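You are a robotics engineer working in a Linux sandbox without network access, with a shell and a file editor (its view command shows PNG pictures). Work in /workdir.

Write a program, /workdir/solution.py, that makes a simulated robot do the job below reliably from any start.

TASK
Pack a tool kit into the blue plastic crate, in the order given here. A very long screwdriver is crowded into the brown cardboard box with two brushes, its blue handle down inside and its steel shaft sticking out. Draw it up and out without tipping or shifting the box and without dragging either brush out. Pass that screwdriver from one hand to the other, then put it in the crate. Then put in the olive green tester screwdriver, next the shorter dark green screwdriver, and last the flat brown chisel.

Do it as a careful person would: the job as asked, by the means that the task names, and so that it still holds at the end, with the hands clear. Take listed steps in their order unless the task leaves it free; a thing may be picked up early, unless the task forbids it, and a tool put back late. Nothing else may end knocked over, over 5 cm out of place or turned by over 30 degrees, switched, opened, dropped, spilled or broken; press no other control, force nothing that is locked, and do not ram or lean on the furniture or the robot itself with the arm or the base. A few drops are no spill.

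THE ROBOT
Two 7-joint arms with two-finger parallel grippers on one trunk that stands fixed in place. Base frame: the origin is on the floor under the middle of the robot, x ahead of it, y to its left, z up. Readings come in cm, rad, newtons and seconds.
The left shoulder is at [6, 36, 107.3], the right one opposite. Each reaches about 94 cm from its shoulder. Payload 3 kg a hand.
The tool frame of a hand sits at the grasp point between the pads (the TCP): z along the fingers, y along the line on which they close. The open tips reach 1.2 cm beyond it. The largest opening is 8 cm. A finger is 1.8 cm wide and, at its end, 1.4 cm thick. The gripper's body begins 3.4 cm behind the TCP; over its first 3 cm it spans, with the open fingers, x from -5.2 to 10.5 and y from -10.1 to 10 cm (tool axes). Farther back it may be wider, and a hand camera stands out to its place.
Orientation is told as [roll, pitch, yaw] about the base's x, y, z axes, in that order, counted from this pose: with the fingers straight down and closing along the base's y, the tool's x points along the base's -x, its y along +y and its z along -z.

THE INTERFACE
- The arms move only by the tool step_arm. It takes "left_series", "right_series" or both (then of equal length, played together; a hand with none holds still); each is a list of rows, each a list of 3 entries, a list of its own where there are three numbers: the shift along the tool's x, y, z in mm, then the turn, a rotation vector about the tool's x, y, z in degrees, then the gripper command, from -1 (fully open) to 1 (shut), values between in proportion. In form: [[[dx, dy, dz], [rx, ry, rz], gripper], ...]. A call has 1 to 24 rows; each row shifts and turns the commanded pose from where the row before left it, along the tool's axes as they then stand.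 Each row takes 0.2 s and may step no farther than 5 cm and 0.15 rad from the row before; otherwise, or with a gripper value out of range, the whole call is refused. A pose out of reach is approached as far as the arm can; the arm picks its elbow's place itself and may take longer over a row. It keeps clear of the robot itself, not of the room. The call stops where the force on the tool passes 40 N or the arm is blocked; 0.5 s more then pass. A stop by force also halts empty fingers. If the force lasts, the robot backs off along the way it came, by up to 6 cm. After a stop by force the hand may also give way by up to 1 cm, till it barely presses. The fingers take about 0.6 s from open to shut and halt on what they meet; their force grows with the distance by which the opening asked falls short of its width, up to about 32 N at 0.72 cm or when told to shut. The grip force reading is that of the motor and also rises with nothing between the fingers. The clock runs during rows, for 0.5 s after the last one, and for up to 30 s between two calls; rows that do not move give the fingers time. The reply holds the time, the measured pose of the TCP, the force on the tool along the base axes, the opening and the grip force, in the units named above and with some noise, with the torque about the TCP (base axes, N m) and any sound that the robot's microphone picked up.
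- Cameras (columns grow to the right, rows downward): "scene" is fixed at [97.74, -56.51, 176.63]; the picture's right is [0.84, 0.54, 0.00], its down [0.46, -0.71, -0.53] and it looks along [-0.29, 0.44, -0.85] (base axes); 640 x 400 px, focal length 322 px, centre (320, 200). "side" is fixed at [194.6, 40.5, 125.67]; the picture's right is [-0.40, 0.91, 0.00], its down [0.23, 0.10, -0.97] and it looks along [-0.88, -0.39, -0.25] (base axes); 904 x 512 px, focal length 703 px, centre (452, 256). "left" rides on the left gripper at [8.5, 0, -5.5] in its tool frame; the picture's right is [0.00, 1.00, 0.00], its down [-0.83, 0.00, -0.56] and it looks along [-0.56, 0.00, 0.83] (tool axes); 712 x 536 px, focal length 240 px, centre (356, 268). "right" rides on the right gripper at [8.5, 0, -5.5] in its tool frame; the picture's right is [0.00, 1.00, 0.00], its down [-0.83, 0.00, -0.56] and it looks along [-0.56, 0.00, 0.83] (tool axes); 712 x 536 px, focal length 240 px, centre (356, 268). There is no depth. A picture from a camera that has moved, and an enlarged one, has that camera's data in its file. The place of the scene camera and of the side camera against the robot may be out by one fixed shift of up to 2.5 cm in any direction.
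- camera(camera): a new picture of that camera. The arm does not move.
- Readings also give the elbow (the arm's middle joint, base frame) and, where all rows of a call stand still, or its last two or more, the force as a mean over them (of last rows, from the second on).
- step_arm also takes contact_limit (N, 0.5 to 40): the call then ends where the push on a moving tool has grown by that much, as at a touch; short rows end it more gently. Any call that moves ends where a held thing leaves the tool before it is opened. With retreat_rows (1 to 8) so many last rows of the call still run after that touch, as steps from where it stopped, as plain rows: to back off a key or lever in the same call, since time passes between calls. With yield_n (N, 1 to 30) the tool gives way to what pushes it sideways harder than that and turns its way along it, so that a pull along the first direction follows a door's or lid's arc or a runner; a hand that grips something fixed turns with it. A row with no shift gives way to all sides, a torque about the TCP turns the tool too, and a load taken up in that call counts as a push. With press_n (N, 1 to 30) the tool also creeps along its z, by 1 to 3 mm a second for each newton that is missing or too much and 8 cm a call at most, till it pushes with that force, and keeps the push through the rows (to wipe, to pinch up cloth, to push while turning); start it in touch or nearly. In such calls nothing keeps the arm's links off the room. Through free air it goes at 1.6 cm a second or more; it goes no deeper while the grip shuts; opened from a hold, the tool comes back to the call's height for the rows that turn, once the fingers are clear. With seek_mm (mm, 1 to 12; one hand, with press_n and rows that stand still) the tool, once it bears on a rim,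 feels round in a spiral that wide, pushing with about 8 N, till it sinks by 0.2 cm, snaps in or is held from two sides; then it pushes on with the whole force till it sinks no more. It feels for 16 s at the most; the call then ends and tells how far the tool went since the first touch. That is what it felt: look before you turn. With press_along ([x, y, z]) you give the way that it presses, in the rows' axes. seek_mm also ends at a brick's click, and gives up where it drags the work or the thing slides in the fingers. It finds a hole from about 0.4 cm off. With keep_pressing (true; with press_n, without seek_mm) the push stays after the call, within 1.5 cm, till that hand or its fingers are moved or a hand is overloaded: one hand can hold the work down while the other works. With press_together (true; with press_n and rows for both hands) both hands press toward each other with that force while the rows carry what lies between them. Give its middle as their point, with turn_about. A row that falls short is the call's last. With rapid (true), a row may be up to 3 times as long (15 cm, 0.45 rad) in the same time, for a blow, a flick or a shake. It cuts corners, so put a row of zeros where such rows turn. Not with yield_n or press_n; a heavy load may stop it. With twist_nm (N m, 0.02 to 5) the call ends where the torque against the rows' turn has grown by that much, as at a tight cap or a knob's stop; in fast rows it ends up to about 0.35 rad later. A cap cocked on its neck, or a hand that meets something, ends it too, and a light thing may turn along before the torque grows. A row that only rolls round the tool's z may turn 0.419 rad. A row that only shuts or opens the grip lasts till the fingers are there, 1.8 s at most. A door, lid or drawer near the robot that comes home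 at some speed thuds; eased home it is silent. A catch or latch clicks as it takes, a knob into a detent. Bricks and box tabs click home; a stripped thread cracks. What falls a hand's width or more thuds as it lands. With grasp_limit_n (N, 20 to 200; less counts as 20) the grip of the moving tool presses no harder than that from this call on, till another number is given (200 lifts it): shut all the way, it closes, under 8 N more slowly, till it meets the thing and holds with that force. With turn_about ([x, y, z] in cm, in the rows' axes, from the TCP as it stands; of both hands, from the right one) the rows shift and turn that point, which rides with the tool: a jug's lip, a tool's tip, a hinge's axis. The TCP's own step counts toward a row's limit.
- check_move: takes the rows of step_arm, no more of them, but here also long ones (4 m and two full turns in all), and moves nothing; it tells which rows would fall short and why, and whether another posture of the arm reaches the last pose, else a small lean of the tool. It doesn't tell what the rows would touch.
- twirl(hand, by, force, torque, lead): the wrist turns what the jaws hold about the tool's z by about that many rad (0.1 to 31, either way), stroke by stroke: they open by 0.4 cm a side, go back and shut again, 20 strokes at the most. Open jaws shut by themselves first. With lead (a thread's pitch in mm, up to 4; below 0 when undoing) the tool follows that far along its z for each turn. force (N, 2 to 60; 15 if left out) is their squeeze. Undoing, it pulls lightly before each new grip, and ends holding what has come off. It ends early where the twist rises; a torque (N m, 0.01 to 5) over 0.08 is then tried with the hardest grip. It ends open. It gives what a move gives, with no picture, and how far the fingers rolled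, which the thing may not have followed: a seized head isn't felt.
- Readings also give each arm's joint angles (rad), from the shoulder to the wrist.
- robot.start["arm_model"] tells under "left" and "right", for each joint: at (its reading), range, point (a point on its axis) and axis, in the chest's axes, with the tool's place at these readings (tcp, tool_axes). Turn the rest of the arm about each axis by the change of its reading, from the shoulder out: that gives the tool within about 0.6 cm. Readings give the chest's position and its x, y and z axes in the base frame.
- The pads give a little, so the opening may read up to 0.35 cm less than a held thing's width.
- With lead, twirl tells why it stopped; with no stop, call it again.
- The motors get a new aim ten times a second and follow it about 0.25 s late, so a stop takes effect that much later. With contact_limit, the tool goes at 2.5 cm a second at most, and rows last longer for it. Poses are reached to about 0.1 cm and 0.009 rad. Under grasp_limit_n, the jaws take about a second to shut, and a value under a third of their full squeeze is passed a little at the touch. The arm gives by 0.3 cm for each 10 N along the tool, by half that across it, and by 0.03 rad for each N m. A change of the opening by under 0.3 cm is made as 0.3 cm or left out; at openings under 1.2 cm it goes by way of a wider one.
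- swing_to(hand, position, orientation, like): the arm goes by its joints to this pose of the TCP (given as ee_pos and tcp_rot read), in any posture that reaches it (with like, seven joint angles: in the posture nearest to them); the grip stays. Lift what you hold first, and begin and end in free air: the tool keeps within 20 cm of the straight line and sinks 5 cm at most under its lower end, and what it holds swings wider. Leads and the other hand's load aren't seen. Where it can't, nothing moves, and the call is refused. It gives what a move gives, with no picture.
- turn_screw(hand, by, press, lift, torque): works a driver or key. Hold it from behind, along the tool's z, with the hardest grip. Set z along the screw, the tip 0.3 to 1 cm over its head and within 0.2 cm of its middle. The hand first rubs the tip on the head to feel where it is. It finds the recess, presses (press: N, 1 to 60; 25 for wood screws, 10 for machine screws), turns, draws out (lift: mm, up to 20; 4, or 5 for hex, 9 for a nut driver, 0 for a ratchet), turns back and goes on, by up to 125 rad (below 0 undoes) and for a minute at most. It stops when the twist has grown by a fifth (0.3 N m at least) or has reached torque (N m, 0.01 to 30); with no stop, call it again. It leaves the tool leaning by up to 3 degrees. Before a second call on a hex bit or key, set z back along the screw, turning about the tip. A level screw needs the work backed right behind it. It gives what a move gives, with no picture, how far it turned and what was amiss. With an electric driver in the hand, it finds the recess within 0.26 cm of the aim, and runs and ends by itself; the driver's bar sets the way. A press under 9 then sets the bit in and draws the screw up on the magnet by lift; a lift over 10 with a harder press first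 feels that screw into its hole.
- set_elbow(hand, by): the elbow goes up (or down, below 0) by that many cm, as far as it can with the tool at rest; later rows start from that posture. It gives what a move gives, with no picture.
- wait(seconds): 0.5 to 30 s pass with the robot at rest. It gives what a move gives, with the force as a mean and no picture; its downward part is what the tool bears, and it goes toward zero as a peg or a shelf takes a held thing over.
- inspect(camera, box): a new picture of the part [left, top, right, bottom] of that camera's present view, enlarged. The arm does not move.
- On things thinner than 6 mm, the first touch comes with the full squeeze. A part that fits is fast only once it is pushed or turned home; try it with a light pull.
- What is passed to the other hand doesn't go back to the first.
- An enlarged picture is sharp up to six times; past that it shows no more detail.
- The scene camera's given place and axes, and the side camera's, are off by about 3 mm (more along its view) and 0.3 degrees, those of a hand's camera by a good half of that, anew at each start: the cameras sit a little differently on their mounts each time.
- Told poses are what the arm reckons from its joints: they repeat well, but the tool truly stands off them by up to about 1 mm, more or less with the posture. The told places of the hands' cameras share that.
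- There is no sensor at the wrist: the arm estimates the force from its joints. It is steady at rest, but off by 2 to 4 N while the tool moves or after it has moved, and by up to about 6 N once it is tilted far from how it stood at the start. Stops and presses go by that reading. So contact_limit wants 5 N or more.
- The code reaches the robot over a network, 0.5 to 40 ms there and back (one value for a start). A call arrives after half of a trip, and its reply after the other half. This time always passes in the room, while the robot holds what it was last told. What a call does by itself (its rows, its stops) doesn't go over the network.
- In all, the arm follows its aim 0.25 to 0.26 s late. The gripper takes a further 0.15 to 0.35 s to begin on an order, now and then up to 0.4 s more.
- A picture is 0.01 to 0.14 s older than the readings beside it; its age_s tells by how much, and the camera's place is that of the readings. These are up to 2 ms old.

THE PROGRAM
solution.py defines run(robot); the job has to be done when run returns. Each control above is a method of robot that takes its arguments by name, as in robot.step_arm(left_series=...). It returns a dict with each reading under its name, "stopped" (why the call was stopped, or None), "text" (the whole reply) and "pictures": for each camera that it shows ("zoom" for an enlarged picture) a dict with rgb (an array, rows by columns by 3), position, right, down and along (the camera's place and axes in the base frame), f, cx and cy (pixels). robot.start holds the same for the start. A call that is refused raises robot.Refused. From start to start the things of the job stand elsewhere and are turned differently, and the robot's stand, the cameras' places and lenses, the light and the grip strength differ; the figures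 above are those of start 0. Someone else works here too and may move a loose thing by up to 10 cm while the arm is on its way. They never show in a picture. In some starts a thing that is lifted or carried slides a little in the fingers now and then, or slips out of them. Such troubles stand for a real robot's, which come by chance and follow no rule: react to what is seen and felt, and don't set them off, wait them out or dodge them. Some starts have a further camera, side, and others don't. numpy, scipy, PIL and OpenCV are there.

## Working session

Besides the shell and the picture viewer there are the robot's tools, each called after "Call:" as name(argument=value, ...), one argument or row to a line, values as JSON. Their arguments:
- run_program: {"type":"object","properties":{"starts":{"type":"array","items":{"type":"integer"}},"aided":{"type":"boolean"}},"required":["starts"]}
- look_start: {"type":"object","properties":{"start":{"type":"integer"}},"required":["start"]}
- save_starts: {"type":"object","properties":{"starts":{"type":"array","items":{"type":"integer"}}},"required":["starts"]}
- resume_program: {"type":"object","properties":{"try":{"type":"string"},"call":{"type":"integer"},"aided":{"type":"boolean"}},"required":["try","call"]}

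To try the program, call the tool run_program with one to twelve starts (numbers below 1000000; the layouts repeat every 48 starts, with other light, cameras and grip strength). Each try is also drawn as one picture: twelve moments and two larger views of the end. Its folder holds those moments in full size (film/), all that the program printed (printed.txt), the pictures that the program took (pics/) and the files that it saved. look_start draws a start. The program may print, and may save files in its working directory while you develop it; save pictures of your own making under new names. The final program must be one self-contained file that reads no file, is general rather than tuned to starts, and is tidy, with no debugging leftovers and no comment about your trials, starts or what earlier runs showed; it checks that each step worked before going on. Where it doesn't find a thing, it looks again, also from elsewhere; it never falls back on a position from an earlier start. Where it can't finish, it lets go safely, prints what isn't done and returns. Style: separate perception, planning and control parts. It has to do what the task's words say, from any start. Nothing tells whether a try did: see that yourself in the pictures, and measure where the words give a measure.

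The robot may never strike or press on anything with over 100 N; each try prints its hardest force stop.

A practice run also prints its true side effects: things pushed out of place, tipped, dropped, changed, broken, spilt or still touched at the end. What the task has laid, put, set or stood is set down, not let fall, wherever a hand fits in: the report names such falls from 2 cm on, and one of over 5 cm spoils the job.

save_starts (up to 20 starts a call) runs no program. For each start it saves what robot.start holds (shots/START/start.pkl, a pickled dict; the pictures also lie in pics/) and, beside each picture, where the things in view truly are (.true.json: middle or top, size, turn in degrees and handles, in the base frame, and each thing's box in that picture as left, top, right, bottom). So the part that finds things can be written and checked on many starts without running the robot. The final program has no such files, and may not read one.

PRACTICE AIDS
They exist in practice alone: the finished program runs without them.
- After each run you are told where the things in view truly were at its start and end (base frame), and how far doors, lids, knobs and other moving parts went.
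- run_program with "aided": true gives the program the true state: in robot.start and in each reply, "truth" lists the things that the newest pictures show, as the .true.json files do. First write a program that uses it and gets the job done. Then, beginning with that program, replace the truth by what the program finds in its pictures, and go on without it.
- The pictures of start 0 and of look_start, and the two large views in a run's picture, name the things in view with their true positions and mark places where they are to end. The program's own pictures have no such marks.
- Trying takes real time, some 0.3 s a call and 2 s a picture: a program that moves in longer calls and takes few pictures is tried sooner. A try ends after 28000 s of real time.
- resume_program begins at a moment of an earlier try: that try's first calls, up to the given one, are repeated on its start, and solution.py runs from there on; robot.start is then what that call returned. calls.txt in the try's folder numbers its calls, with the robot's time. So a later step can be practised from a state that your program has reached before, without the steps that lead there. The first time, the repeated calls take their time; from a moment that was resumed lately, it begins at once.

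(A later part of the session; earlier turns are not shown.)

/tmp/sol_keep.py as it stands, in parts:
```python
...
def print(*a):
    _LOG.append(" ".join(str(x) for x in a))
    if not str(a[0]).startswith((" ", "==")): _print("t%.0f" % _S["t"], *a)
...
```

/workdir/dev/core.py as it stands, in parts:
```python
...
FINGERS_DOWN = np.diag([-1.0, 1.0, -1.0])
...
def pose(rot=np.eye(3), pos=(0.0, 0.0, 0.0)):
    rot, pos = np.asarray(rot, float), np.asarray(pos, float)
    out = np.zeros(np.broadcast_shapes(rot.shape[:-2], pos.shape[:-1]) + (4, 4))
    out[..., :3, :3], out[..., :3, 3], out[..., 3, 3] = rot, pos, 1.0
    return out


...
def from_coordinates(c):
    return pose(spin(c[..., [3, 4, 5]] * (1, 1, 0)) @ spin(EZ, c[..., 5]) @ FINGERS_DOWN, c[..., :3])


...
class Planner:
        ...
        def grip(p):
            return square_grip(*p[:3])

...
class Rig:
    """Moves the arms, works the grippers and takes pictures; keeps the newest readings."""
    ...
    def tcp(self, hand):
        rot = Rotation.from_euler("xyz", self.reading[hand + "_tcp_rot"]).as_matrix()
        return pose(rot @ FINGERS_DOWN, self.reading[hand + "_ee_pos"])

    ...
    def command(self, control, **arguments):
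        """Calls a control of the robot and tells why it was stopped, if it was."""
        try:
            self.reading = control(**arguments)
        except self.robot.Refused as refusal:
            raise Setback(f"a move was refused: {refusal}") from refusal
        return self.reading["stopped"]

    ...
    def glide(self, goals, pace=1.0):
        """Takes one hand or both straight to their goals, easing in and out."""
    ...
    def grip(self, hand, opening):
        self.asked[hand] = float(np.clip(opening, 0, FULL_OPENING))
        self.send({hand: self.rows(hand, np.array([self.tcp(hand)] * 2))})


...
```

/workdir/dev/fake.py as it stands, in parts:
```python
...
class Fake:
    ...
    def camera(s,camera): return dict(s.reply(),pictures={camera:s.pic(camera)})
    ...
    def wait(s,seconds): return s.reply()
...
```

```bash
cd /workdir && sed -n 330,610p src/c_planning.py
```

```text
                      self.tool_clearance(swept, tool) + 0.5, self.room.inland(swept).min(-1) / 2 - 0.5, gain - 0.5)
        cost += 0.5 * lean(start) ** 2 + nudge.way[2] ** 2 + self.wariness(start) + self.sweep(lying, pushed)
        return cost + 6 * self.litter(bodies[0, :, :FINGERS]) - 0.4 * (gain + (after - before).mean(0))

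    def awkwardness(self, hands, tool, T):
        """The cost of the easiest grasp of a tool that lies at T."""
        return min(optimise(lambda p: self.pick_cost(Pick(hand, tool, p), T)[0], self.pick_bounds(tool), self.rng)[1]
                   for hand in hands)

    def nudge(self, hands, tool, T):
        """Of the best pushes at each stretch of a tool, the one after which it is easiest to take."""
        marks, options = tool.length * np.array([-0.3, 0, 0.25, 0.6, 1, 1.3]), []
        for hand, stretch in itertools.product(hands, zip(marks, marks[1:])):
            bounds = [stretch, (-1, 1), (-0.6, 0.6), (2, 7), (-np.pi, np.pi), (-0.9, 0.9), (-0.4, 0.4)]
            way, price = optimise(lambda p: self.nudge_cost(Nudge(hand, tool, p), T), bounds, self.rng, 1.5)
            if price < 90:
                nudge = Nudge(hand, tool, way)
                options.append((price + min(self.awkwardness(hands, tool, nudge.outcome(T)), 25), nudge))
        if not options:
            raise Setback(f"there is no clear way to take the {tool.name} or to push it")
        return min(options, key=lambda option: option[0])[1]

    # ---- setting down -------------------------------------------------------

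    def berth(self, hold, frame, p):
        """The berth for a place (x, y in a frame), heading, roll, dip and gap; and the tool's fall."""
        x, y, yaw, roll, dip, gap_left = p
        tool, gap_left = hold.tool, np.maximum(gap_left, 0)
        rot = spin(EZ, yaw) @ spin(EY, tool.slope + dip) @ spin(EX, roll)
        rot = frame[:3, :3] @ rot @ np.swapaxes(hold.grip[..., :3, :3], -1, -2)
        balls = hold.balls(pose(rot))
        depth = np.maximum(-least(balls, balls[..., 2]), fingertip_depth(rot, hold.width + RELEASE_GAP))
        pos = frame[:3, 3] + np.multiply.outer(x, frame[:3, 0]) + np.multiply.outer(y, frame[:3, 1])
        floor = self.room.floor(pos)
        pos[..., 2] = floor + depth + gap_left
        tcp = pose(rot, pos)
        fall = tool.point(tcp @ hold.grip, tool.balance)[..., 2] - (floor + tool.lying - tool.slope * tool.balance)
        rise = np.where(self.room.in_crate(pos), CRATE_SIZE[2] - CRATE_FLOOR + 2 - gap_left, LIFT) + SWING * hold.lever
        return Berth(tcp, rise, gap_left), fall

    def berth_cost(self, hold, berth, fall, p):
        poses = np.stack([shifted(berth.tcp, np.multiply.outer(berth.rise * k, EZ)) for k in (0, 0.33, 0.67, 1)])
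        opening = hold.width + RELEASE_GAP
        low = np.concatenate([place_balls(berth.tcp, hand_balls(opening)), hold.balls(berth.tcp)], -2)
        cost = strain(self.slacks(hold.hand, poses, opening).min(0), 0.8 * self.tool_clearance(low, hold.tool) + 0.1,
                      4.3 - fall)
        tilt = 0.4 * lean(berth.tcp) ** 2 + (6 if hold.tool.flat else 1.5) * p[3] ** 2 + 3 * p[4] ** 2
        cost += tilt + self.wariness(berth.tcp)
        return cost + 0.5 * np.maximum(fall, 0) ** 2 + 3 * np.maximum(fall - 1.5, 0) + 0.5 * (berth.gap > 0)

    def stow_bounds(self, tool):
        x, y = CRATE_SIZE[:2] / 2 - CRATE_WALL - 3
        roll = 0.3 if tool.flat else 0.6
        return [(-x, x), (-y, y), (-np.pi, np.pi), (-roll, roll), (-0.36, 4.0 / tool.length), (-4, 3)]

    def stow_cost(self, hold, p):
        berth, fall = self.berth(hold, self.room.crate, p)
        balls = place_balls(inverse(self.room.crate), hold.balls(berth.tcp))
        inside = CRATE_SIZE[:2] / 2 - CRATE_WALL - np.abs(balls[..., :2]) - balls[..., 3:]
        return self.berth_cost(hold, berth, fall, p) + strain(inside.min(-2))

    def stow(self, hold, tcp):
        def cost(p):
            return self.stow_cost(hold, p) + effort_of(tcp, self.berth(hold, self.room.crate, p)[0].tcp)

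        hints = [way[3:] for way in self.stowings[hold.tool]]
        best, _ = self.search(cost, self.stow_bounds(hold.tool), f"lay the {hold.tool.name} in the crate", hints)
        return self.berth(hold, self.room.crate, best)[0]

    REST_BOUNDS = [(45, 85), (-30, 30), (-np.pi, np.pi), (-0.1, 0.1), (-0.05, 0.05), (0, 0)]

    def rest_cost(self, hold, p, taker):
        """The cost of laying a tool on the bench for a hand to take it up again from above."""
        berth, fall = self.berth(hold, pose(), p)
        balls, T = hold.balls(berth.tcp), berth.tcp @ hold.grip
        grips = hold.tool.point(T, hold.tool.grip_near(hold.tool.balance * np.array([[0.4], [1.1], [1.9]]))[0])
        again = [self.slacks(taker, hand_pose(grips + EZ, heading(T) + turn), 5.0).min(0) for turn in (0, np.pi)]
        open_bench = strain(self.room.inland(balls).min(-1) / 4 - 0.5, self.clearance(balls) / 3,
                            self.tool_clearance(balls, hold.tool) / 2,
                            np.where(self.room.in_crate(T[..., :3, 3]), -9, 9))
        cost = self.berth_cost(hold, berth, fall, p) + open_bench + 4 * self.litter(balls)
        return cost + np.minimum(*(strain(s) for s in again))

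    def rest(self, hold, tcp, taker):
        def cost(p):
            return self.rest_cost(hold, p, taker) + effort_of(tcp, self.berth(hold, pose(), p)[0].tcp)

        best, _ = self.search(cost, self.REST_BOUNDS, f"lay the {hold.tool.name} on the bench")
        return self.berth(hold, pose(), best)[0]

    # ---- passing from hand to hand ------------------------------------------

    MEETING_BOUNDS = [(45, 80), (-22, 22), (6, 26), (-np.pi, np.pi), (-0.9, 0.9), (-0.9, 0.9), (0, 1)]

    def stowing_grips(self, hand, tool):
        """Grips from which a hand can lay a tool in the crate, and their costs."""
        def grip(p):
            return square_grip(*p[:3])

        def cost(p):
            return self.stow_cost(Hold(hand, tool, grip(p)), p[3:]) + 0.5 * p[2] ** 2 + 1.5 * tool.imbalance(p[0])

        for effort in (1.0, 3.0):
            found = [optimise(cost, [stretch[:2], (flip, flip), (-0.6, 0.6)] + self.stow_bounds(tool),
                              self.rng, effort, self.stowings[tool]) for stretch in tool.grips for flip in (-1, 1)]
            found = [(way, price) for way, price in found if price < 100]
            if found:
                self.stowings[tool] += [way for way, _ in found]
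                return np.array([grip(way) for way, _ in found]), np.array([price for _, price in found])
        raise Setback(f"there is no clear way to lay the {tool.name} in the crate")

    def meeting(self, hold, grips, p):
        """The poses of giver and taker, the taker's hold and its cost, for a place (x, y, height),
        a heading, the two hands' rolls about the tool and a choice among the taker's grips."""
        x, y, height, yaw, giver_roll, taker_roll, choice = p
        choice = np.minimum(choice * len(grips[0]), len(grips[0]) - 1).astype(int)
        taken = Hold(OTHER[hold.hand], hold.tool, grips[0][choice])
        T = pose(spin(EZ, yaw), np.stack([x, y, self.room.level + height], -1)) @ pose(pos=-hold.tool.balance * EX)
        giver = T @ pose(spin(EX, giver_roll)) @ inverse(hold.grip)
        taker = T @ pose(spin(EX, taker_roll)) @ inverse(taken.grip)
        return giver, taker, taken, grips[1][choice]

    def meeting_cost(self, hold, grips, p):
        giver, taker, taken, cost = self.meeting(hold, grips, p)
        hands, arms = [], []
        for h, tcp in ((hold, giver), (taken, taker)):
            poses = np.stack([tcp, backed(tcp, STAND_OFF)])
            hands.append(place_balls(poses, hand_balls(h.width + 3.5)))
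            arms.append(self.arms[h.hand].posture(poses)[0])
            cost = cost + strain(self.slacks(h.hand, poses, h.width + 3.5).min(0) - (0.5, 0, 0.5, 1, 1, 3))
            cost = cost + 0.3 * lean(tcp) ** 2
        bodies = [np.concatenate([hand[..., FINGERS::2, :], arm], -2) for hand, arm in zip(hands, arms)]
        apart = [separation(part, bodies[1 - k][0]) for k in (0, 1) for part in (arms[k][0], bodies[k][1])]
        uncrossed = SIDE[taken.hand] * (backed(taker, 20) - backed(giver, 20))[:, 1, 3]
        balls = hold.balls(giver, SWING)
        cost += strain(separation(hands[0][0], hands[1][0]) / 1.5 - 0.7, np.min(apart, 0) / 2 - 1.5,
                       uncrossed / 8 - 0.5, self.clearance(balls) / 2 - 0.5, self.room.inland(balls).min(-1) / 4,
                       np.where(self.room.in_crate(balls[..., :3]).any(-1), -9, 9))
        return cost + 0.04 * p[2] + 1.0 * np.cos(p[4] - p[5]) ** 2

    def meet(self, hold, grips, tcp):
        """Where the hands meet: the giver's pose, the taker's, and the hold that the taker gets."""
        def cost(p):
            return self.meeting_cost(hold, grips, p) + effort_of(tcp, self.meeting(hold, grips, p)[0])

        best, _ = self.search(cost, self.MEETING_BOUNDS, f"pass the {hold.tool.name}")
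        return self.meeting(hold, grips, best)[:3]

    # ---- looking ------------------------------------------------------------

    def viewpoint(self, hand, now, points, other, flaw):
        """A pose from which a hand's camera has the points in view, and its cost.
        flaw(eye, lines) is the caller's cost for places of the camera and its lines of sight."""
        def cost(tcp):
            eye = carry(tcp, CAMERA_PLACE[None])
            lines = np.linspace(points, eye, 24)[1:]
            body = np.concatenate([place_balls(tcp, HAND[::8]), self.arms[hand].posture(tcp)[0]], -2)
            price = strain(self.slacks(hand, tcp, FULL_OPENING) - (2.5, 0, 1, 3, 3, 6),
                           separation(body, other[::4]) / 3 - 4)
            price += 20 * (1 - dot(unit(points.mean(0) - eye[:, 0]), tcp[:, :3, :3] @ CAMERA_AIM)[:, 0])
            price += 3 * np.exp(-np.maximum(self.room.distance(lines).min(0), 0) / 1.5).mean(-1)
            return price + flaw(eye[:, 0], lines) + effort_of(now, tcp)

        heights = self.room.level + np.array([14, 48])
        bounds = [(38, 90), (-55, 55), heights, (-np.pi, np.pi), (-1.0, 0.6)]
        best, price = self.search(lambda p: cost(hand_pose(p[:3].T, p[3], p[4])), bounds, "look")
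        staying = cost(now[None])[0] - 1.0
        return (now, staying) if staying < price else (hand_pose(best[:3], *best[3:]), price)

    def overlook(self, hand, now, target, other, earlier):
        """A pose that looks down on a place from elsewhere than the earlier eyes did, and its cost."""
        def flaw(eye, _):
            repeats = sum(4 * np.exp(-np.linalg.norm(eye - seen, axis=1) / 12) for seen in earlier)
            return repeats + 6 * (1 + unit(target - eye)[:, 2]) + (np.linalg.norm(target - eye, axis=1) / 20 - 2) ** 2

        return self.viewpoint(hand, now, patch(target, (4, 4))[::2], other, flaw)

    def search_places(self, last_seen):
        """Places at which to look for a tool: where it was last seen, then all over the bench."""
        places = np.column_stack(combinations((58.0, 84.0), np.arange(-44.0, 45, 22)))
        places = np.vstack([self.room.crate[:2, 3], places[self.room.inland(places) > -5]])
        centre = (60, 0) if last_seen is None else last_seen[:2]
        places = sorted(places, key=lambda place: np.linalg.norm(place - centre))
        return [np.r_[place, self.room.level] for place in [centre] * 2 + places * 2]

    def side_view(self, now, hold, tcp, other):
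        """A pose from which the free hand sees the held tool from the side."""
        points = hold.tool.point(tcp @ hold.grip, np.linspace(0, hold.tool.length, 7))

        def flaw(eye, lines):
            rays = points.mean(0) - eye
            hidden = block_distance(lines, backed(tcp, 30), np.array([7, 21, 26.6])).min(0) < 0.5
            return (4 * hidden.mean(-1) + 4 * (1 - np.abs(unit(rays) @ tcp[:3, 1])) ** 2
                    + (np.linalg.norm(rays, axis=1) / 50 - 0.9) ** 2)

        return self.viewpoint(OTHER[hold.hand], now, points, other, flaw)[0]

    # ---- routes -------------------------------------------------------------

    def route_slacks(self, hand, poses, opening, hold, swing, other):
        body = place_balls(poses, hand_balls(opening))
        if hold:
            body = np.concatenate([body, hold.balls(poses, swing)], -2)
        everything = np.concatenate([body, self.arms[hand].posture(poses)[0]], -2)
        free = [self.clearance(body) - 1.0, self.headroom(body) - 1.0, body[..., 0].min(-1) - 22,
                self.tool_clearance(body, hold and hold.tool) - 0.5, separation(everything, other) - 2.0]
        return np.concatenate([self.slacks(hand, poses, opening), np.stack(free, -1)], -1)

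    def hazard(self, hold, poses):
        """How badly a tool would land if it fell: far, by a wall or near the bench's edge."""
        points = hold.tool.point(poses @ hold.grip, np.linspace(0, hold.tool.length, 5)[:, None])
        height = points[..., 2].mean(0) - self.room.level
        points[..., 2] = self.room.level + 2
        crowded = np.exp(-np.maximum(self.room.distance(points), 0) / 5).mean(0)
        return 0.04 * height + 1.5 * crowded + 2 * np.exp(-np.maximum(self.room.inland(points[1]), 0) / 5)

    def exits(self, end, slacks):
        """Pairs of places by which a hand gets out from under something: first aside, then up."""
        aside = end + self.rng.uniform((-12, -12, 0, 0, 0, -0.8), (12, 12, 8, 0, 0, 0.8), (120, 6))
        up = aside.copy()
        up[:, 2] = max(self.room.level + 34, end[2] + 10)
        ways = np.concatenate([np.linspace(end, aside, 6), np.linspace(aside, up, 10)])
        best = np.argsort(strain(np.min([slacks(stage) for stage in ways], 0)))[:4]
        return np.vstack([aside[best], up[best]])

    def way_points(self, a, b, count):
        """The two ends of a route, places above them, and places strewn about between them."""
        heights = np.arange(min(a[2], b[2]), max(a[2], b[2], self.room.level + 45), 3.0)
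        above = [np.r_[c[:2], z, c[3:]] for c in (a, b) for z in (*heights, a[2], b[2]) if z > c[2] + 1]
        shares = np.clip(self.rng.uniform(-0.4, 1.4, (count, 2)), 0, 1)
        strewn = a + (b - a) * np.repeat(shares, 3, axis=1)
        strewn[:, :2] += self.rng.normal(0, 10, (count, 2)) * (self.rng.random((count, 1)) < 0.7)
        strewn[:, 2] = self.rng.choice(heights, count)
        return np.vstack([a, b, *above, strewn])

    def blocked_legs(self, poses):
        """For each pair of poses, whether the straight way between them leads the palm into something."""
        palms = backed(poses, 7)[:, :3, 3].astype(np.float32)
        return self.room.distance(np.linspace(palms[:, None], palms, 16)[1:-1]).min(0) < 2.8

    def route(self, hand, start, goal, opening, hold, other):
        """Poses that lead a hand, with what it holds, to a goal and keep it clear of all."""
        def roll_to_spare(end):
            return min(self.arms[hand].posture(from_coordinates(np.linspace(a, end, 90)))[1][:, 1].min(), 0)

        def slacks(c):
            nearness = np.clip(1.3 - np.linalg.norm(c[:, :3] - [[a[:3]], [b[:3]]], axis=-1) / 10, 0, 1)
            return (self.route_slacks(hand, from_coordinates(c), opening, hold, swing, other)
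                    + (nearness[..., None] * allowance[:, None]).max(0))

        def leg_strain(i, j):
            return strain(slacks(np.linspace(points[i], points[j], int(sizes[i, j] / 2.5) + 2)).min(0)[None])[0]

        a, b = coordinates(start), coordinates(goal)
        turn = wrap(b[5] - a[5])
        b = max((np.r_[b[:5], a[5] + t] for t in (turn, turn - np.copysign(2 * np.pi, turn))), key=roll_to_spare)
        for count, ends, swing in ((150, (), SWING), (0, (a, b), SWING), (20, (a, b), SWING / 2), (0, (a, b), 0)):
            at_ends = self.route_slacks(hand, np.stack([start, goal]), opening, hold, swing, other)
            allowance = np.maximum(0.6 - at_ends, 0)
            points = np.vstack([self.way_points(a, b, count), *(self.exits(end, slacks) for end in ends)])
            crowding = strain(slacks(points))
            points, crowding = points[crowding < 100], crowding[crowding < 100]
            poses = from_coordinates(points)
            sizes = leg_size(points[:, None], points) @ (1, max(hold.lever, 12) if hold else 12)
            rates = 0.02 + 0.04 * (self.hazard(hold, poses) if hold else 0 * crowding)
            path = cheapest_path(0.3 + sizes * (rates[:, None] + rates) / 2,
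                                 np.maximum(crowding[:, None], crowding) + 100 * self.blocked_legs(poses), leg_strain)
            if path:
                break
        else:
            raise Setback(f"there is no clear route for the {hand} hand")
        return [from_coordinates(c) for p, q in zip(points[path], points[path[1:]])
                for c in np.linspace(p, q, int(abs(q[5] - p[5]) / 2.2) + 2)[1:]]
```

```bash
cd /workdir && ls runs/045_start1045 runs/045_start1045/film | head -50; grep -n "" runs/045_start1045/log.txt | sed -n '/#110 /,/#132 /p' | cut -c1-220
```

```text
runs/045_start1045:
calls.txt
film
film.png
log.txt
pics
printed.txt
rec.pkl
solution.py

runs/045_start1045/film:
00_0s.png
01_37s.png
02_75s.png
03_95s.png
04_113s.png
05_138s.png
06_174s.png
07_198s.png
08_227s.png
09_256s.png
10_297s.png
11_324s.png
179:    #110 t248 l 1r [63.49, 30.26, 77.81] [-0.08 -0.11 -2.58] w 3.03 F [0.5, -1.8, 0.0]  
180:    #111 t256 l 24r c [63.53, 30.34, 97.21] [-0.08 -0.11 -2.58] w 3.03 F [-1.9, -0.3, -1.8]  
181:    #112 camera {'camera': 'left'}
182:  again short screwdriver [65.8  31.32 77.01] 31 s0.71 e0.71 v1.00 expected [65.49 31.57 77.01] true ([65.9, 31.4, 76.9], 31.0, 23) 0.1s
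183:    #113 camera {'camera': 'scene'}
184:  crate moved False 0.0s match 0.78 [('box', [70.3, -31.2, 82.5]), ('plastic crate', [71.5, 27.1, 83.5])]
185:The short screwdriver is in the crate.
186:== fetch chisel
187:  plan take the chisel [ 3.45 -0.27 -0.33 -0.42 -2.79  2.64  1.04  0.14  0.19 -3.3 ] cost 7.9 1.3s
188:  plan take the chisel [ 3.   -0.96 -0.3  -0.39 69.72 -3.05  0.62  0.    0.01  0.  ] cost 6.5 1.7s
189:  plan take the chisel [ 3.   -0.73 -0.13 -0.45 65.89 -2.3  -0.31  0.04  0.04  0.  ] cost 7.7 1.8s
190:  route left 2 0.1s
191:    #114 t264 l 10r [59.7, 6.64, 98.96] [-0.08 -0.11 -2.58] w 5.74 F [-0.5, -2.7, 0.3]  
192:    #115 t268 l 15r [60.54, -5.12, 93.01] [ 0.07 -0.06 -1.5 ] w 5.74 F [1.0, -1.1, 0.3]  
193:    #116 t271 l 15r [61.41, -16.78, 86.95] [ 0.   -0.33 -0.42] w 5.74 F [0.3, -1.9, 1.1]  
194:    #117 set_elbow {'hand': 'left', 'by': 30} None
195:    #118 camera {'camera': 'left'}
196:  again chisel [ 65.23 -17.9   75.6 ] 0 s0.61 e0.61 v1.00 expected [ 66.25 -18.26  75.6 ] true ([66.0, -18.0, 75.5], 0.0, 1) 0.0s
197:    #119 t273 l 2r [60.93, -16.74, 85.12] [-0.01 -0.33 -0.42] w 5.74 F [2.5, -0.7, 0.7]  
198:    #120 t277 l 17r c [63.57, -17.9, 77.32] [-0.   -0.34 -0.42] w 5.74 F [-1.1, -1.5, 2.3]  
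199:    #121 t281 l 24r c [63.55, -17.92, 76.5] [ 0.   -0.33 -0.43] w 5.74 F [-0.5, -3.8, 0.6] stopped in row 16 (left hand): the force on the tool changed by as much as was asked; the commanded pose now l 
200:    #122 t282 l 2r [63.54, -17.89, 76.56] [ 0.   -0.33 -0.43] w 5.74 F [-0.8, -3.3, 0.6]  
201:    #123 camera {'camera': 'left'}
202:  last chisel [ 65.23 -17.65  75.62] 3 s0.06 e0.57 v0.84 expected [ 65.23 -17.9   75.62] true ([66.0, -18.0, 75.5], 0.0, 1)
203:    #124 t283 l 1r [63.57, -17.86, 76.58] [ 0.   -0.33 -0.42] w 2.07 F [-0.5, -0.9, 1.0]  
204:    #125 t284 l 1r [63.56, -17.87, 76.58] [ 0.   -0.33 -0.42] w 2.07 F [-1.4, -0.2, 0.8]  
205:    #126 t286 l 7r c [63.52, -17.9, 80.05] [ 0.   -0.33 -0.42] w 2.07 F [0.6, -1.7, -3.9]  
206:== stow
207:    #127 camera {'camera': 'scene'}
208:  crate moved False 0.0s match 0.80 [('box', [70.1, -31.8, 82.5])]
209:  plan lay the chisel in the crate [-0.02  5.04  1.26 -0.04  0.06 -2.07] cost 1.9 0.4s
210:  route left 3 0.2s
211:    #128 t292 l 24r [73.76, -7.32, 91.99] [-0.03 -0.21 -1.73] w 2.07 F [-0.5, -2.1, -3.4]  
212:    #129 t295 l 14r [70.87, 21.92, 101.06] [-0.04 -0.27 -2.04] w 2.07 F [-0.6, -1.9, -2.2]  
213:    #130 t296 l 3r [70.78, 21.96, 97.36] [-0.04 -0.27 -2.04] w 2.07 F [0.7, -1.4, -1.3]  
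214:    #131 camera {'camera': 'scene'}
215:  crate moved False 0.0s match 0.80 [('box', [70.1, -31.8, 82.5]), ('plastic crate', [71.5, 27.1, 83.5])]
216:    #132 t304 l 24r c [70.86, 21.88, 79.2] [-0.04 -0.27 -2.04] w 2.07 F [-0.5, -1.3, -0.2]  
```

```bash
cd /workdir && grep -v "^    #" runs/045_start1048/log.txt | cut -c1-200 | sed -n '20,130p'
```

```text
== stow
  crate moved False 0.0s match 0.60 [('box', [87.1, 4.1, 82.5])]
  plan lay the long screwdriver in the crate [-2.82 -1.51  0.57 -0.05 -0.02 -3.74] cost 1.2 0.3s
  plan look [ 75.66 -41.5  116.54   1.55  -0.81] cost 1.5 0.2s
  route right 1 0.1s
  route left 2 0.1s
  crate moved False 0.0s match 0.62 [('box', [87.1, 4.1, 82.5]), ('plastic crate', [77.0, 28.0, 83.5])]
  held long screwdriver expected [ 76.77  28.46 100.  ] seen [76.97 28.57 99.61] 33 s0.71 e0.77 v0.94 turn 0.7 true ([76.9, 28.5, 99.8], 33.0, 104) 0.2s
  sight long screwdriver [76.78 28.8  77.28] 34 s0.41 e0.51 v0.79 true ([77.0, 28.5, 77.2], 33.0, 112) 0.1s
  again long screwdriver [76.75 28.78 77.28] 34 s0.41 e0.51 v0.79 | [76.78 28.8  77.28] 34 s0.41 e0.51 v0.79 expected [76.93 28.51 77.28] true ([77.0, 28.5, 77.2], 33.0, 112) 0.2s
  crate moved False 0.0s match 0.62 [('box', [87.1, 4.1, 82.5]), ('plastic crate', [77.0, 28.0, 83.5])]
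The long screwdriver is in the crate.
== fetch tester screwdriver
  plan nudge right [11.68 -0.99 -0.4   4.07 -1.84 -0.52 -0.19] 27.0s
  route left 1 0.1s
  route right 2 0.2s
  again tester screwdriver [54.18 23.22 75.79] 94 s0.49 e0.60 v0.79 expected [54.   23.36 75.79] true ([54.3, 23.3, 75.7], 94.0, 0) 0.1s
  last tester screwdriver [54.05 23.02 75.74] 99 s0.00 e0.52 v0.84 expected [54.   23.36 75.74] true ([54.3, 23.3, 75.7], 94.0, 0)
== push
== fetch tester screwdriver
  plan look [ 54.41  21.8  103.1   -0.72   0.49] cost 2.2 0.2s
  route right 1 0.0s
  sight tester screwdriver [53.26 23.46 75.79] 106 s0.50 e0.58 v1.00 | [54.74 18.22 75.79] -75 s0.38 e0.51 v1.00 true ([53.6, 23.3, 75.7], 105.0, 23) 0.1s
  plan nudge right [11.8  -0.13 -0.6   3.16 -1.56 -0.37  0.08] 30.0s
  route right 1 0.0s
  again tester screwdriver [53.44 23.5  75.79] 105 s0.65 e0.65 v0.93 expected [53.26 23.46 75.79] true ([53.6, 23.3, 75.7], 105.0, 23) 0.0s
  last tester screwdriver [53.01 23.38 75.75] 106 s0.00 e0.50 v0.50 expected [53.44 23.5  75.75] true ([53.6, 23.3, 75.7], 105.0, 23)
== push
== fetch tester screwdriver
  plan look [ 54.83  23.23 111.47  -0.46   0.47] cost 4.1 0.2s
  plan look [ 53.97  21.64 104.38  -0.7    0.5 ] cost 2.3 0.2s
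  route right 1 0.1s
  sight tester screwdriver [53.03 23.44 75.79] 113 s0.49 e0.56 v1.00 | [55.03 18.38 75.79] -70 s0.45 e0.53 v0.89 true ([53.4, 23.2, 75.7], 112.0, 23) 0.1s
  plan take the tester screwdriver [ 4.2   0.21  0.45  0.88 54.16  0.31 -1.38 -0.09 -0.01  0.  ] cost 17.4 1.1s
  plan nudge right [11.8  -0.93 -0.56  2.34 -2.19 -0.39 -0.2 ] 25.3s
  route right 1 0.0s
  again tester screwdriver [53.26 23.1  75.79] 114 s0.65 e0.65 v0.80 expected [53.03 23.44 75.79] true ([53.4, 23.2, 75.7], 112.0, 23) 0.0s
  last tester screwdriver [52.58 23.47 75.8 ] 114 s0.00 e0.49 v0.98 expected [53.26 23.1  75.8 ] true ([53.4, 23.2, 75.7], 112.0, 23)
== push
== fetch tester screwdriver
  plan look [ 54.13  21.4  103.52  -0.7    0.51] cost 2.1 0.2s
  route right 1 0.1s
  sight tester screwdriver [52.77 23.38 75.79] 120 s0.51 e0.58 v1.00 | [55.33 18.66 75.79] -64 s0.46 e0.52 v0.78 true ([53.1, 23.1, 75.7], 120.0, 23) 0.1s
  plan take the tester screwdriver [  4.11   0.37   0.45   0.76  56.54 -16.6   -0.86  -0.07  -0.04   0.  ] cost 14.1 1.7s
  route right 1 0.1s
  again tester screwdriver [52.98 23.07 75.79] 121 s0.66 e0.66 v0.80 expected [52.77 23.38 75.79] true ([53.1, 23.1, 75.7], 120.0, 23) 0.0s
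  last tester screwdriver [52.27 23.21 75.79] 123 s0.00 e0.46 v0.90 expected [52.77 23.38 75.79] true ([53.1, 23.1, 75.7], 120.0, 23)
== lay_nearer
  plan lay the tester screwdriver on the bench [ 58.45 -19.8   -1.24  -0.06  -0.05   0.  ] cost 2.3 0.7s
  route right 3 0.2s
== fetch tester screwdriver
  plan take the tester screwdriver [ 1.71 -0.85 -0.12  0.    7.01 -2.37 -2.38  0.1   0.07 -0.55] cost 0.4 1.1s
  route right 1 0.1s
  route left 1 0.1s
  again tester screwdriver [ 58.52 -21.09  75.79] -70 s0.66 e0.66 v1.00 expected [ 58.98 -21.62  75.79] true ([58.8, -21.3, 75.7], -70.0, 23) 0.1s
  last tester screwdriver [ 58.49 -21.1   75.69] -70 s0.00 e0.47 v1.00 expected [ 58.52 -21.09  75.69] true ([58.8, -21.3, 75.7], -70.0, 23)
== stow
  crate moved False 0.0s match 0.69 [('box', [87.1, 4.1, 82.5])]
  plan lay the tester screwdriver in the crate [ 5.77 -1.92 -0.95 -0.03  0.04 -0.37] cost 0.9 0.5s
  route left 2 0.3s
  crate moved False 0.0s match 0.68 [('box', [87.1, 4.1, 82.5]), ('plastic crate', [77.5, 28.1, 83.5])]
  again tester screwdriver [84.56 22.8  76.89] -55 s0.50 e0.59 v1.00 expected [84.88 22.86 76.89] true ([85.0, 22.6, 76.9], -55.0, 23) 0.1s
  crate moved False 0.0s match 0.68 [('box', [87.1, 4.1, 82.5]), ('plastic crate', [77.5, 28.1, 83.5])]
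The tester screwdriver is in the crate.
== fetch short screwdriver
  plan take the short screwdriver [ 3.51  0.76  0.07  0.   -0.06 -6.51  1.23  0.01  0.12 -0.19] cost 0.5 1.3s
  route left 2 0.2s
  again short screwdriver [67.25 -1.27 75.74] -169 s0.49 e0.61 v1.00 expected [67.06 -1.   75.74] true ([67.1, -1.1, 75.8], -169.0, 0) 0.0s
  last short screwdriver [67.25 -1.27 75.74] -169 s0.11 e0.53 v1.00 expected [67.25 -1.27 75.74] true ([67.1, -1.1, 75.8], -169.0, 0)
== stow
  crate moved False 0.0s match 0.61 [('box', [87.1, 4.1, 82.5]), ('plastic crate', [77.5, 28.1, 83.5])]
  plan lay the short screwdriver in the crate [-5.65  4.5  -2.05 -0.08 -0.05 -0.04] cost 1.0 0.4s
  route left 3 0.6s
  crate moved False 0.0s match 0.69 [('box', [87.1, 4.1, 82.5]), ('plastic crate', [77.5, 28.1, 83.5])]
  again short screwdriver [70.52 30.81 76.94] -117 s0.73 e0.73 v1.00 expected [70.2  31.06 76.94] true ([70.4, 30.9, 76.9], -117.0, 23) 0.1s
  crate moved False 0.0s match 0.69 [('box', [87.1, 4.1, 82.5]), ('plastic crate', [77.5, 28.1, 83.5])]
The short screwdriver is in the crate.
== fetch chisel
  plan take the chisel [ 4.57  0.69  0.1   0.02  1.21 -6.67  1.49  0.15  0.13 -0.31] cost 1.1 1.1s
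  route left 2 0.3s
  again chisel [61.3  -8.99 75.53] 112 s0.47 e0.49 v1.00 expected [61.56 -9.46 75.53] true ([61.7, -9.3, 75.5], 112.0, 1) 0.0s
  last chisel [61.13 -9.06 75.54] 113 s0.16 e0.63 v1.00 expected [61.3  -8.99 75.54] true ([61.7, -9.3, 75.5], 112.0, 1)
== stow
  crate moved False 0.0s match 0.64 [('box', [87.1, 4.1, 82.5]), ('plastic crate', [77.5, 28.1, 83.5])]
  plan lay the chisel in the crate [ 0.07 -6.25  1.23 -0.05  0.09 -0.1 ] cost 1.3 0.4s
  route left 2 0.3s
  crate moved False 0.0s match 0.69 [('box', [87.1, 4.1, 82.5]), ('plastic crate', [77.5, 28.1, 83.5])]
  again chisel [76.59 22.08 76.74] 71 s0.63 e0.64 v1.00 expected [76.92 22.15 76.74] true ([76.8, 21.7, 76.7], 70.0, 1) 0.1s
  crate moved False 0.0s match 0.69 [('box', [87.1, 4.1, 82.5]), ('plastic crate', [77.5, 28.1, 83.5])]
The chisel is in the crate.
== finish
  route left 1 0.1s
```

```bash
cd /workdir && sed -n '112,130p' runs/045_start1045/calls.txt | cut -c1-200; cat dev/x_trace.py; ls runs/045_start1045/pics | tail -22; cat runs/045_start1045/printed.txt | tail -30 | cut -c1-250
```

```text
112 255.9 s camera
113 256.1 s camera
114 264.2 s step_arm
115 267.8 s step_arm
116 271.3 s step_arm
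117 272.3 s set_elbow
118 272.4 s camera
119 273.4 s step_arm
120 277.3 s step_arm
121 281.0 s step_arm
122 281.9 s step_arm
123 281.9 s camera
124 283.4 s step_arm
125 284.1 s step_arm
126 286.0 s step_arm
127 286.1 s camera
128 292.1 s step_arm
129 295.4 s step_arm
130 296.5 s step_arm
_PP = _Proxy.__getattr__
def _ga(s, name):
    f = _PP(s, name)
    if name != "step_arm": return f
    def call(**kw):
        r = f(**kw)
        if _S["t"] > 60:
            t = s._r.camera(camera="scene").get("truth") or []
            now = {x["name"]: (x.get("centre"), x.get("yaw"), x.get("tilt")) for x in t if "brush" in x["name"] or x["name"] in ("box", "plastic crate")}
                if _S.get("tr" + k) != v: print("  MOVED", k, v)
                _S["tr" + k] = v
        return r
    return call
_Proxy.__getattr__ = _ga
120_left.json
120_left.png
124_scene.json
124_scene.png
127_scene.json
127_scene.png
134_left.json
134_left.png
135_scene.json
135_scene.png
141_left.json
141_left.png
146_left.json
146_left.png
151_scene.json
151_scene.png
155_scene.json
155_scene.png
162_left.json
162_left.png
163_scene.json
163_scene.png
t137 The long screwdriver is in the crate.
t155 Setback: the tester screwdriver no longer lies by the fingers.
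t208 The tester screwdriver is in the crate.
t256 The short screwdriver is in the crate.
t318 The chisel is in the crate.
```

```bash
cd /workdir && cat > /tmp/probe.py <<'EOF'


def run(robot):
    np.set_printoptions(precision=2, suppress=True)
    rig = Rig.__new__(Rig)
    rig.robot, rig.reading = robot, robot.start
    r = robot.wait(seconds=0.5); rig.reading = r
    rig.asked = {"left": 5.74, "right": 8.0}
    def P(p, e): return pose(Rotation.from_euler("xyz", e).as_matrix() @ FINGERS_DOWN, p)
    last = {}
    def tell(tag):
        t = robot.camera(camera="scene").get("truth") or []
        now = {x["name"]: (x.get("centre"), x.get("yaw"), x.get("tilt")) for x in t if "brush" in x["name"] or x["name"] in ("box",)}
        ch = {k: v for k, v in now.items() if last.get(k) != v}
        last.update(now)
        print(tag, rig.tcp("left")[:3, 3], ch)
    tell("start")
    legs = [(P([59.7, 6.64, 98.96], [-0.08, -0.11, -2.58]), 1), (P([60.54, -5.12, 93.01], [0.07, -0.06, -1.5]), 1), (P([61.41, -16.78, 86.95], [0, -0.33, -0.42]), 1), None,
            (P([60.93, -16.74, 85.12], [0, -0.33, -0.42]), 1), (P([63.57, -17.9, 77.32], [0, -0.33, -0.42]), 4), (P([63.55, -17.9, 76.58], [0, -0.33, -0.42]), 1), "grip", (P([63.52, -17.9, 80.05], [0, -0.33, -0.42]), 1),
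            (P([73.76, -7.32, 91.99], [-0.03, -0.21, -1.73]), 6)]
    for k, leg in enumerate(legs):
        if leg is None:
            rig.command(robot.set_elbow, hand="left", by=30); tell("elbow"); continue
        if leg == "grip":
            rig.grip("left", 1.3); tell("grip"); rig.grip("left", 0); tell("grip"); continue
        a, b = rig.leg("left", leg[0])
        for c in np.linspace(a, b, leg[1] + 1)[1:]:
            rig.glide({"left": from_coordinates(c)}); tell(k)
EOF
cp solution.py /tmp/sol_keep.py; cat dev/core.py /tmp/probe.py > solution.py
```

```text
(no output)
```

Call:
resume_program(
  try="045_start1045",
  call=113,
  aided=true,
)

```text
start 1045: the program ran to its end; ended at 286 s after 40 calls; force stops 0; side effects: chisel is still touched; picture: runs/046_start1045/film.png
truly, at the start (base frame, cm): screwdriver middle [81.7, -25.6, 76.1], turned -90.0 degrees; resale crate top [71.5, 27.1, 76.2], turned -10.0 degrees; tester screwdriver middle [55.6, -13.4, 75.7], turned 98.0 degrees; screwdriver middle [72.3, -2.8, 75.8], turned 69.0 degrees; cold chisel middle [66.0, -18.0, 75.5], turned 0.0 degrees; box middle [70.3, -31.2, 82.5], turned 135.0 degrees; hand brush middle [74.6, -35.4, 89.4], turned 135.0 degrees; wire brush middle [70.5, -37.7, 86.1], turned 133.0 degrees; plastic crate middle [71.5, 27.1, 83.5], turned -10.0 degrees
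truly, at the end (base frame, cm): screwdriver middle [72.2, 27.4, 77.2], turned 24.0 degrees; resale crate top [71.5, 27.1, 76.2], turned -10.0 degrees; tester screwdriver middle [76.9, 22.4, 76.9], turned 62.0 degrees; screwdriver middle [65.9, 31.4, 76.9], turned 31.0 degrees; cold chisel middle [73.3, -9.6, 90.5], turned -99.0 degrees; box middle [70.1, -31.8, 82.5], turned 137.0 degrees; hand brush middle [74.6, -35.7, 89.2], turned 137.0 degrees; wire brush middle [70.5, -37.9, 86.0], turned 135.0 degrees; plastic crate middle [71.5, 27.1, 83.5], turned -10.0 degrees; shard middle [90.8, -42.6, 75.7], turned 147.0 degrees; shard middle [88.3, -46.6, 75.4], turned 168.0 degrees
start [63.51 30.32 97.22] {'box': ([70.3, -31.2, 82.5], 135.0, 0), 'hand brush': ([74.6, -35.4, 89.4], 135.0, 0), 'wire brush': ([70.5, -37.7, 86.1], 133.0, 45)}
0 [59.73  6.65 98.95] {}
1 [60.59 -5.12 92.97] {}
2 [ 61.44 -16.72  86.93] {}
elbow [ 61.44 -16.71  86.94] {}
4 [ 60.89 -16.78  85.14] {}
5 [ 61.61 -17.04  83.15] {}
5 [ 62.16 -17.33  81.2 ] {}
5 [ 62.96 -17.59  79.31] {}
5 [ 63.49 -18.01  77.32] {}
6 [ 63.59 -17.87  76.61] {}
grip [ 63.58 -17.8   76.57] {'box': ([70.2, -31.7, 82.5], 137.0, 0), 'wire brush': ([70.5, -37.9, 86.0], 134.0, 44), 'hand brush': ([74.6, -35.6, 89.2], 136.0, 1)}
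grip [ 63.6  -17.85  76.57] {'hand brush': ([74.6, -35.7, 89.2], 137.0, 1)}
8 [ 63.47 -17.85  80.02] {'box': ([70.1, -31.8, 82.5], 137.0, 0), 'wire brush': ([70.5, -37.9, 86.0], 135.0, 44)}
9 [ 65.23 -16.16  82.07] {}
9 [ 66.92 -14.35  84.05] {}
9 [ 68.63 -12.52  86.02] {}
9 [ 70.31 -10.87  87.89] {}
9 [72.11 -9.09 90.03] {}
9 [73.72 -7.25 91.92] {}
```

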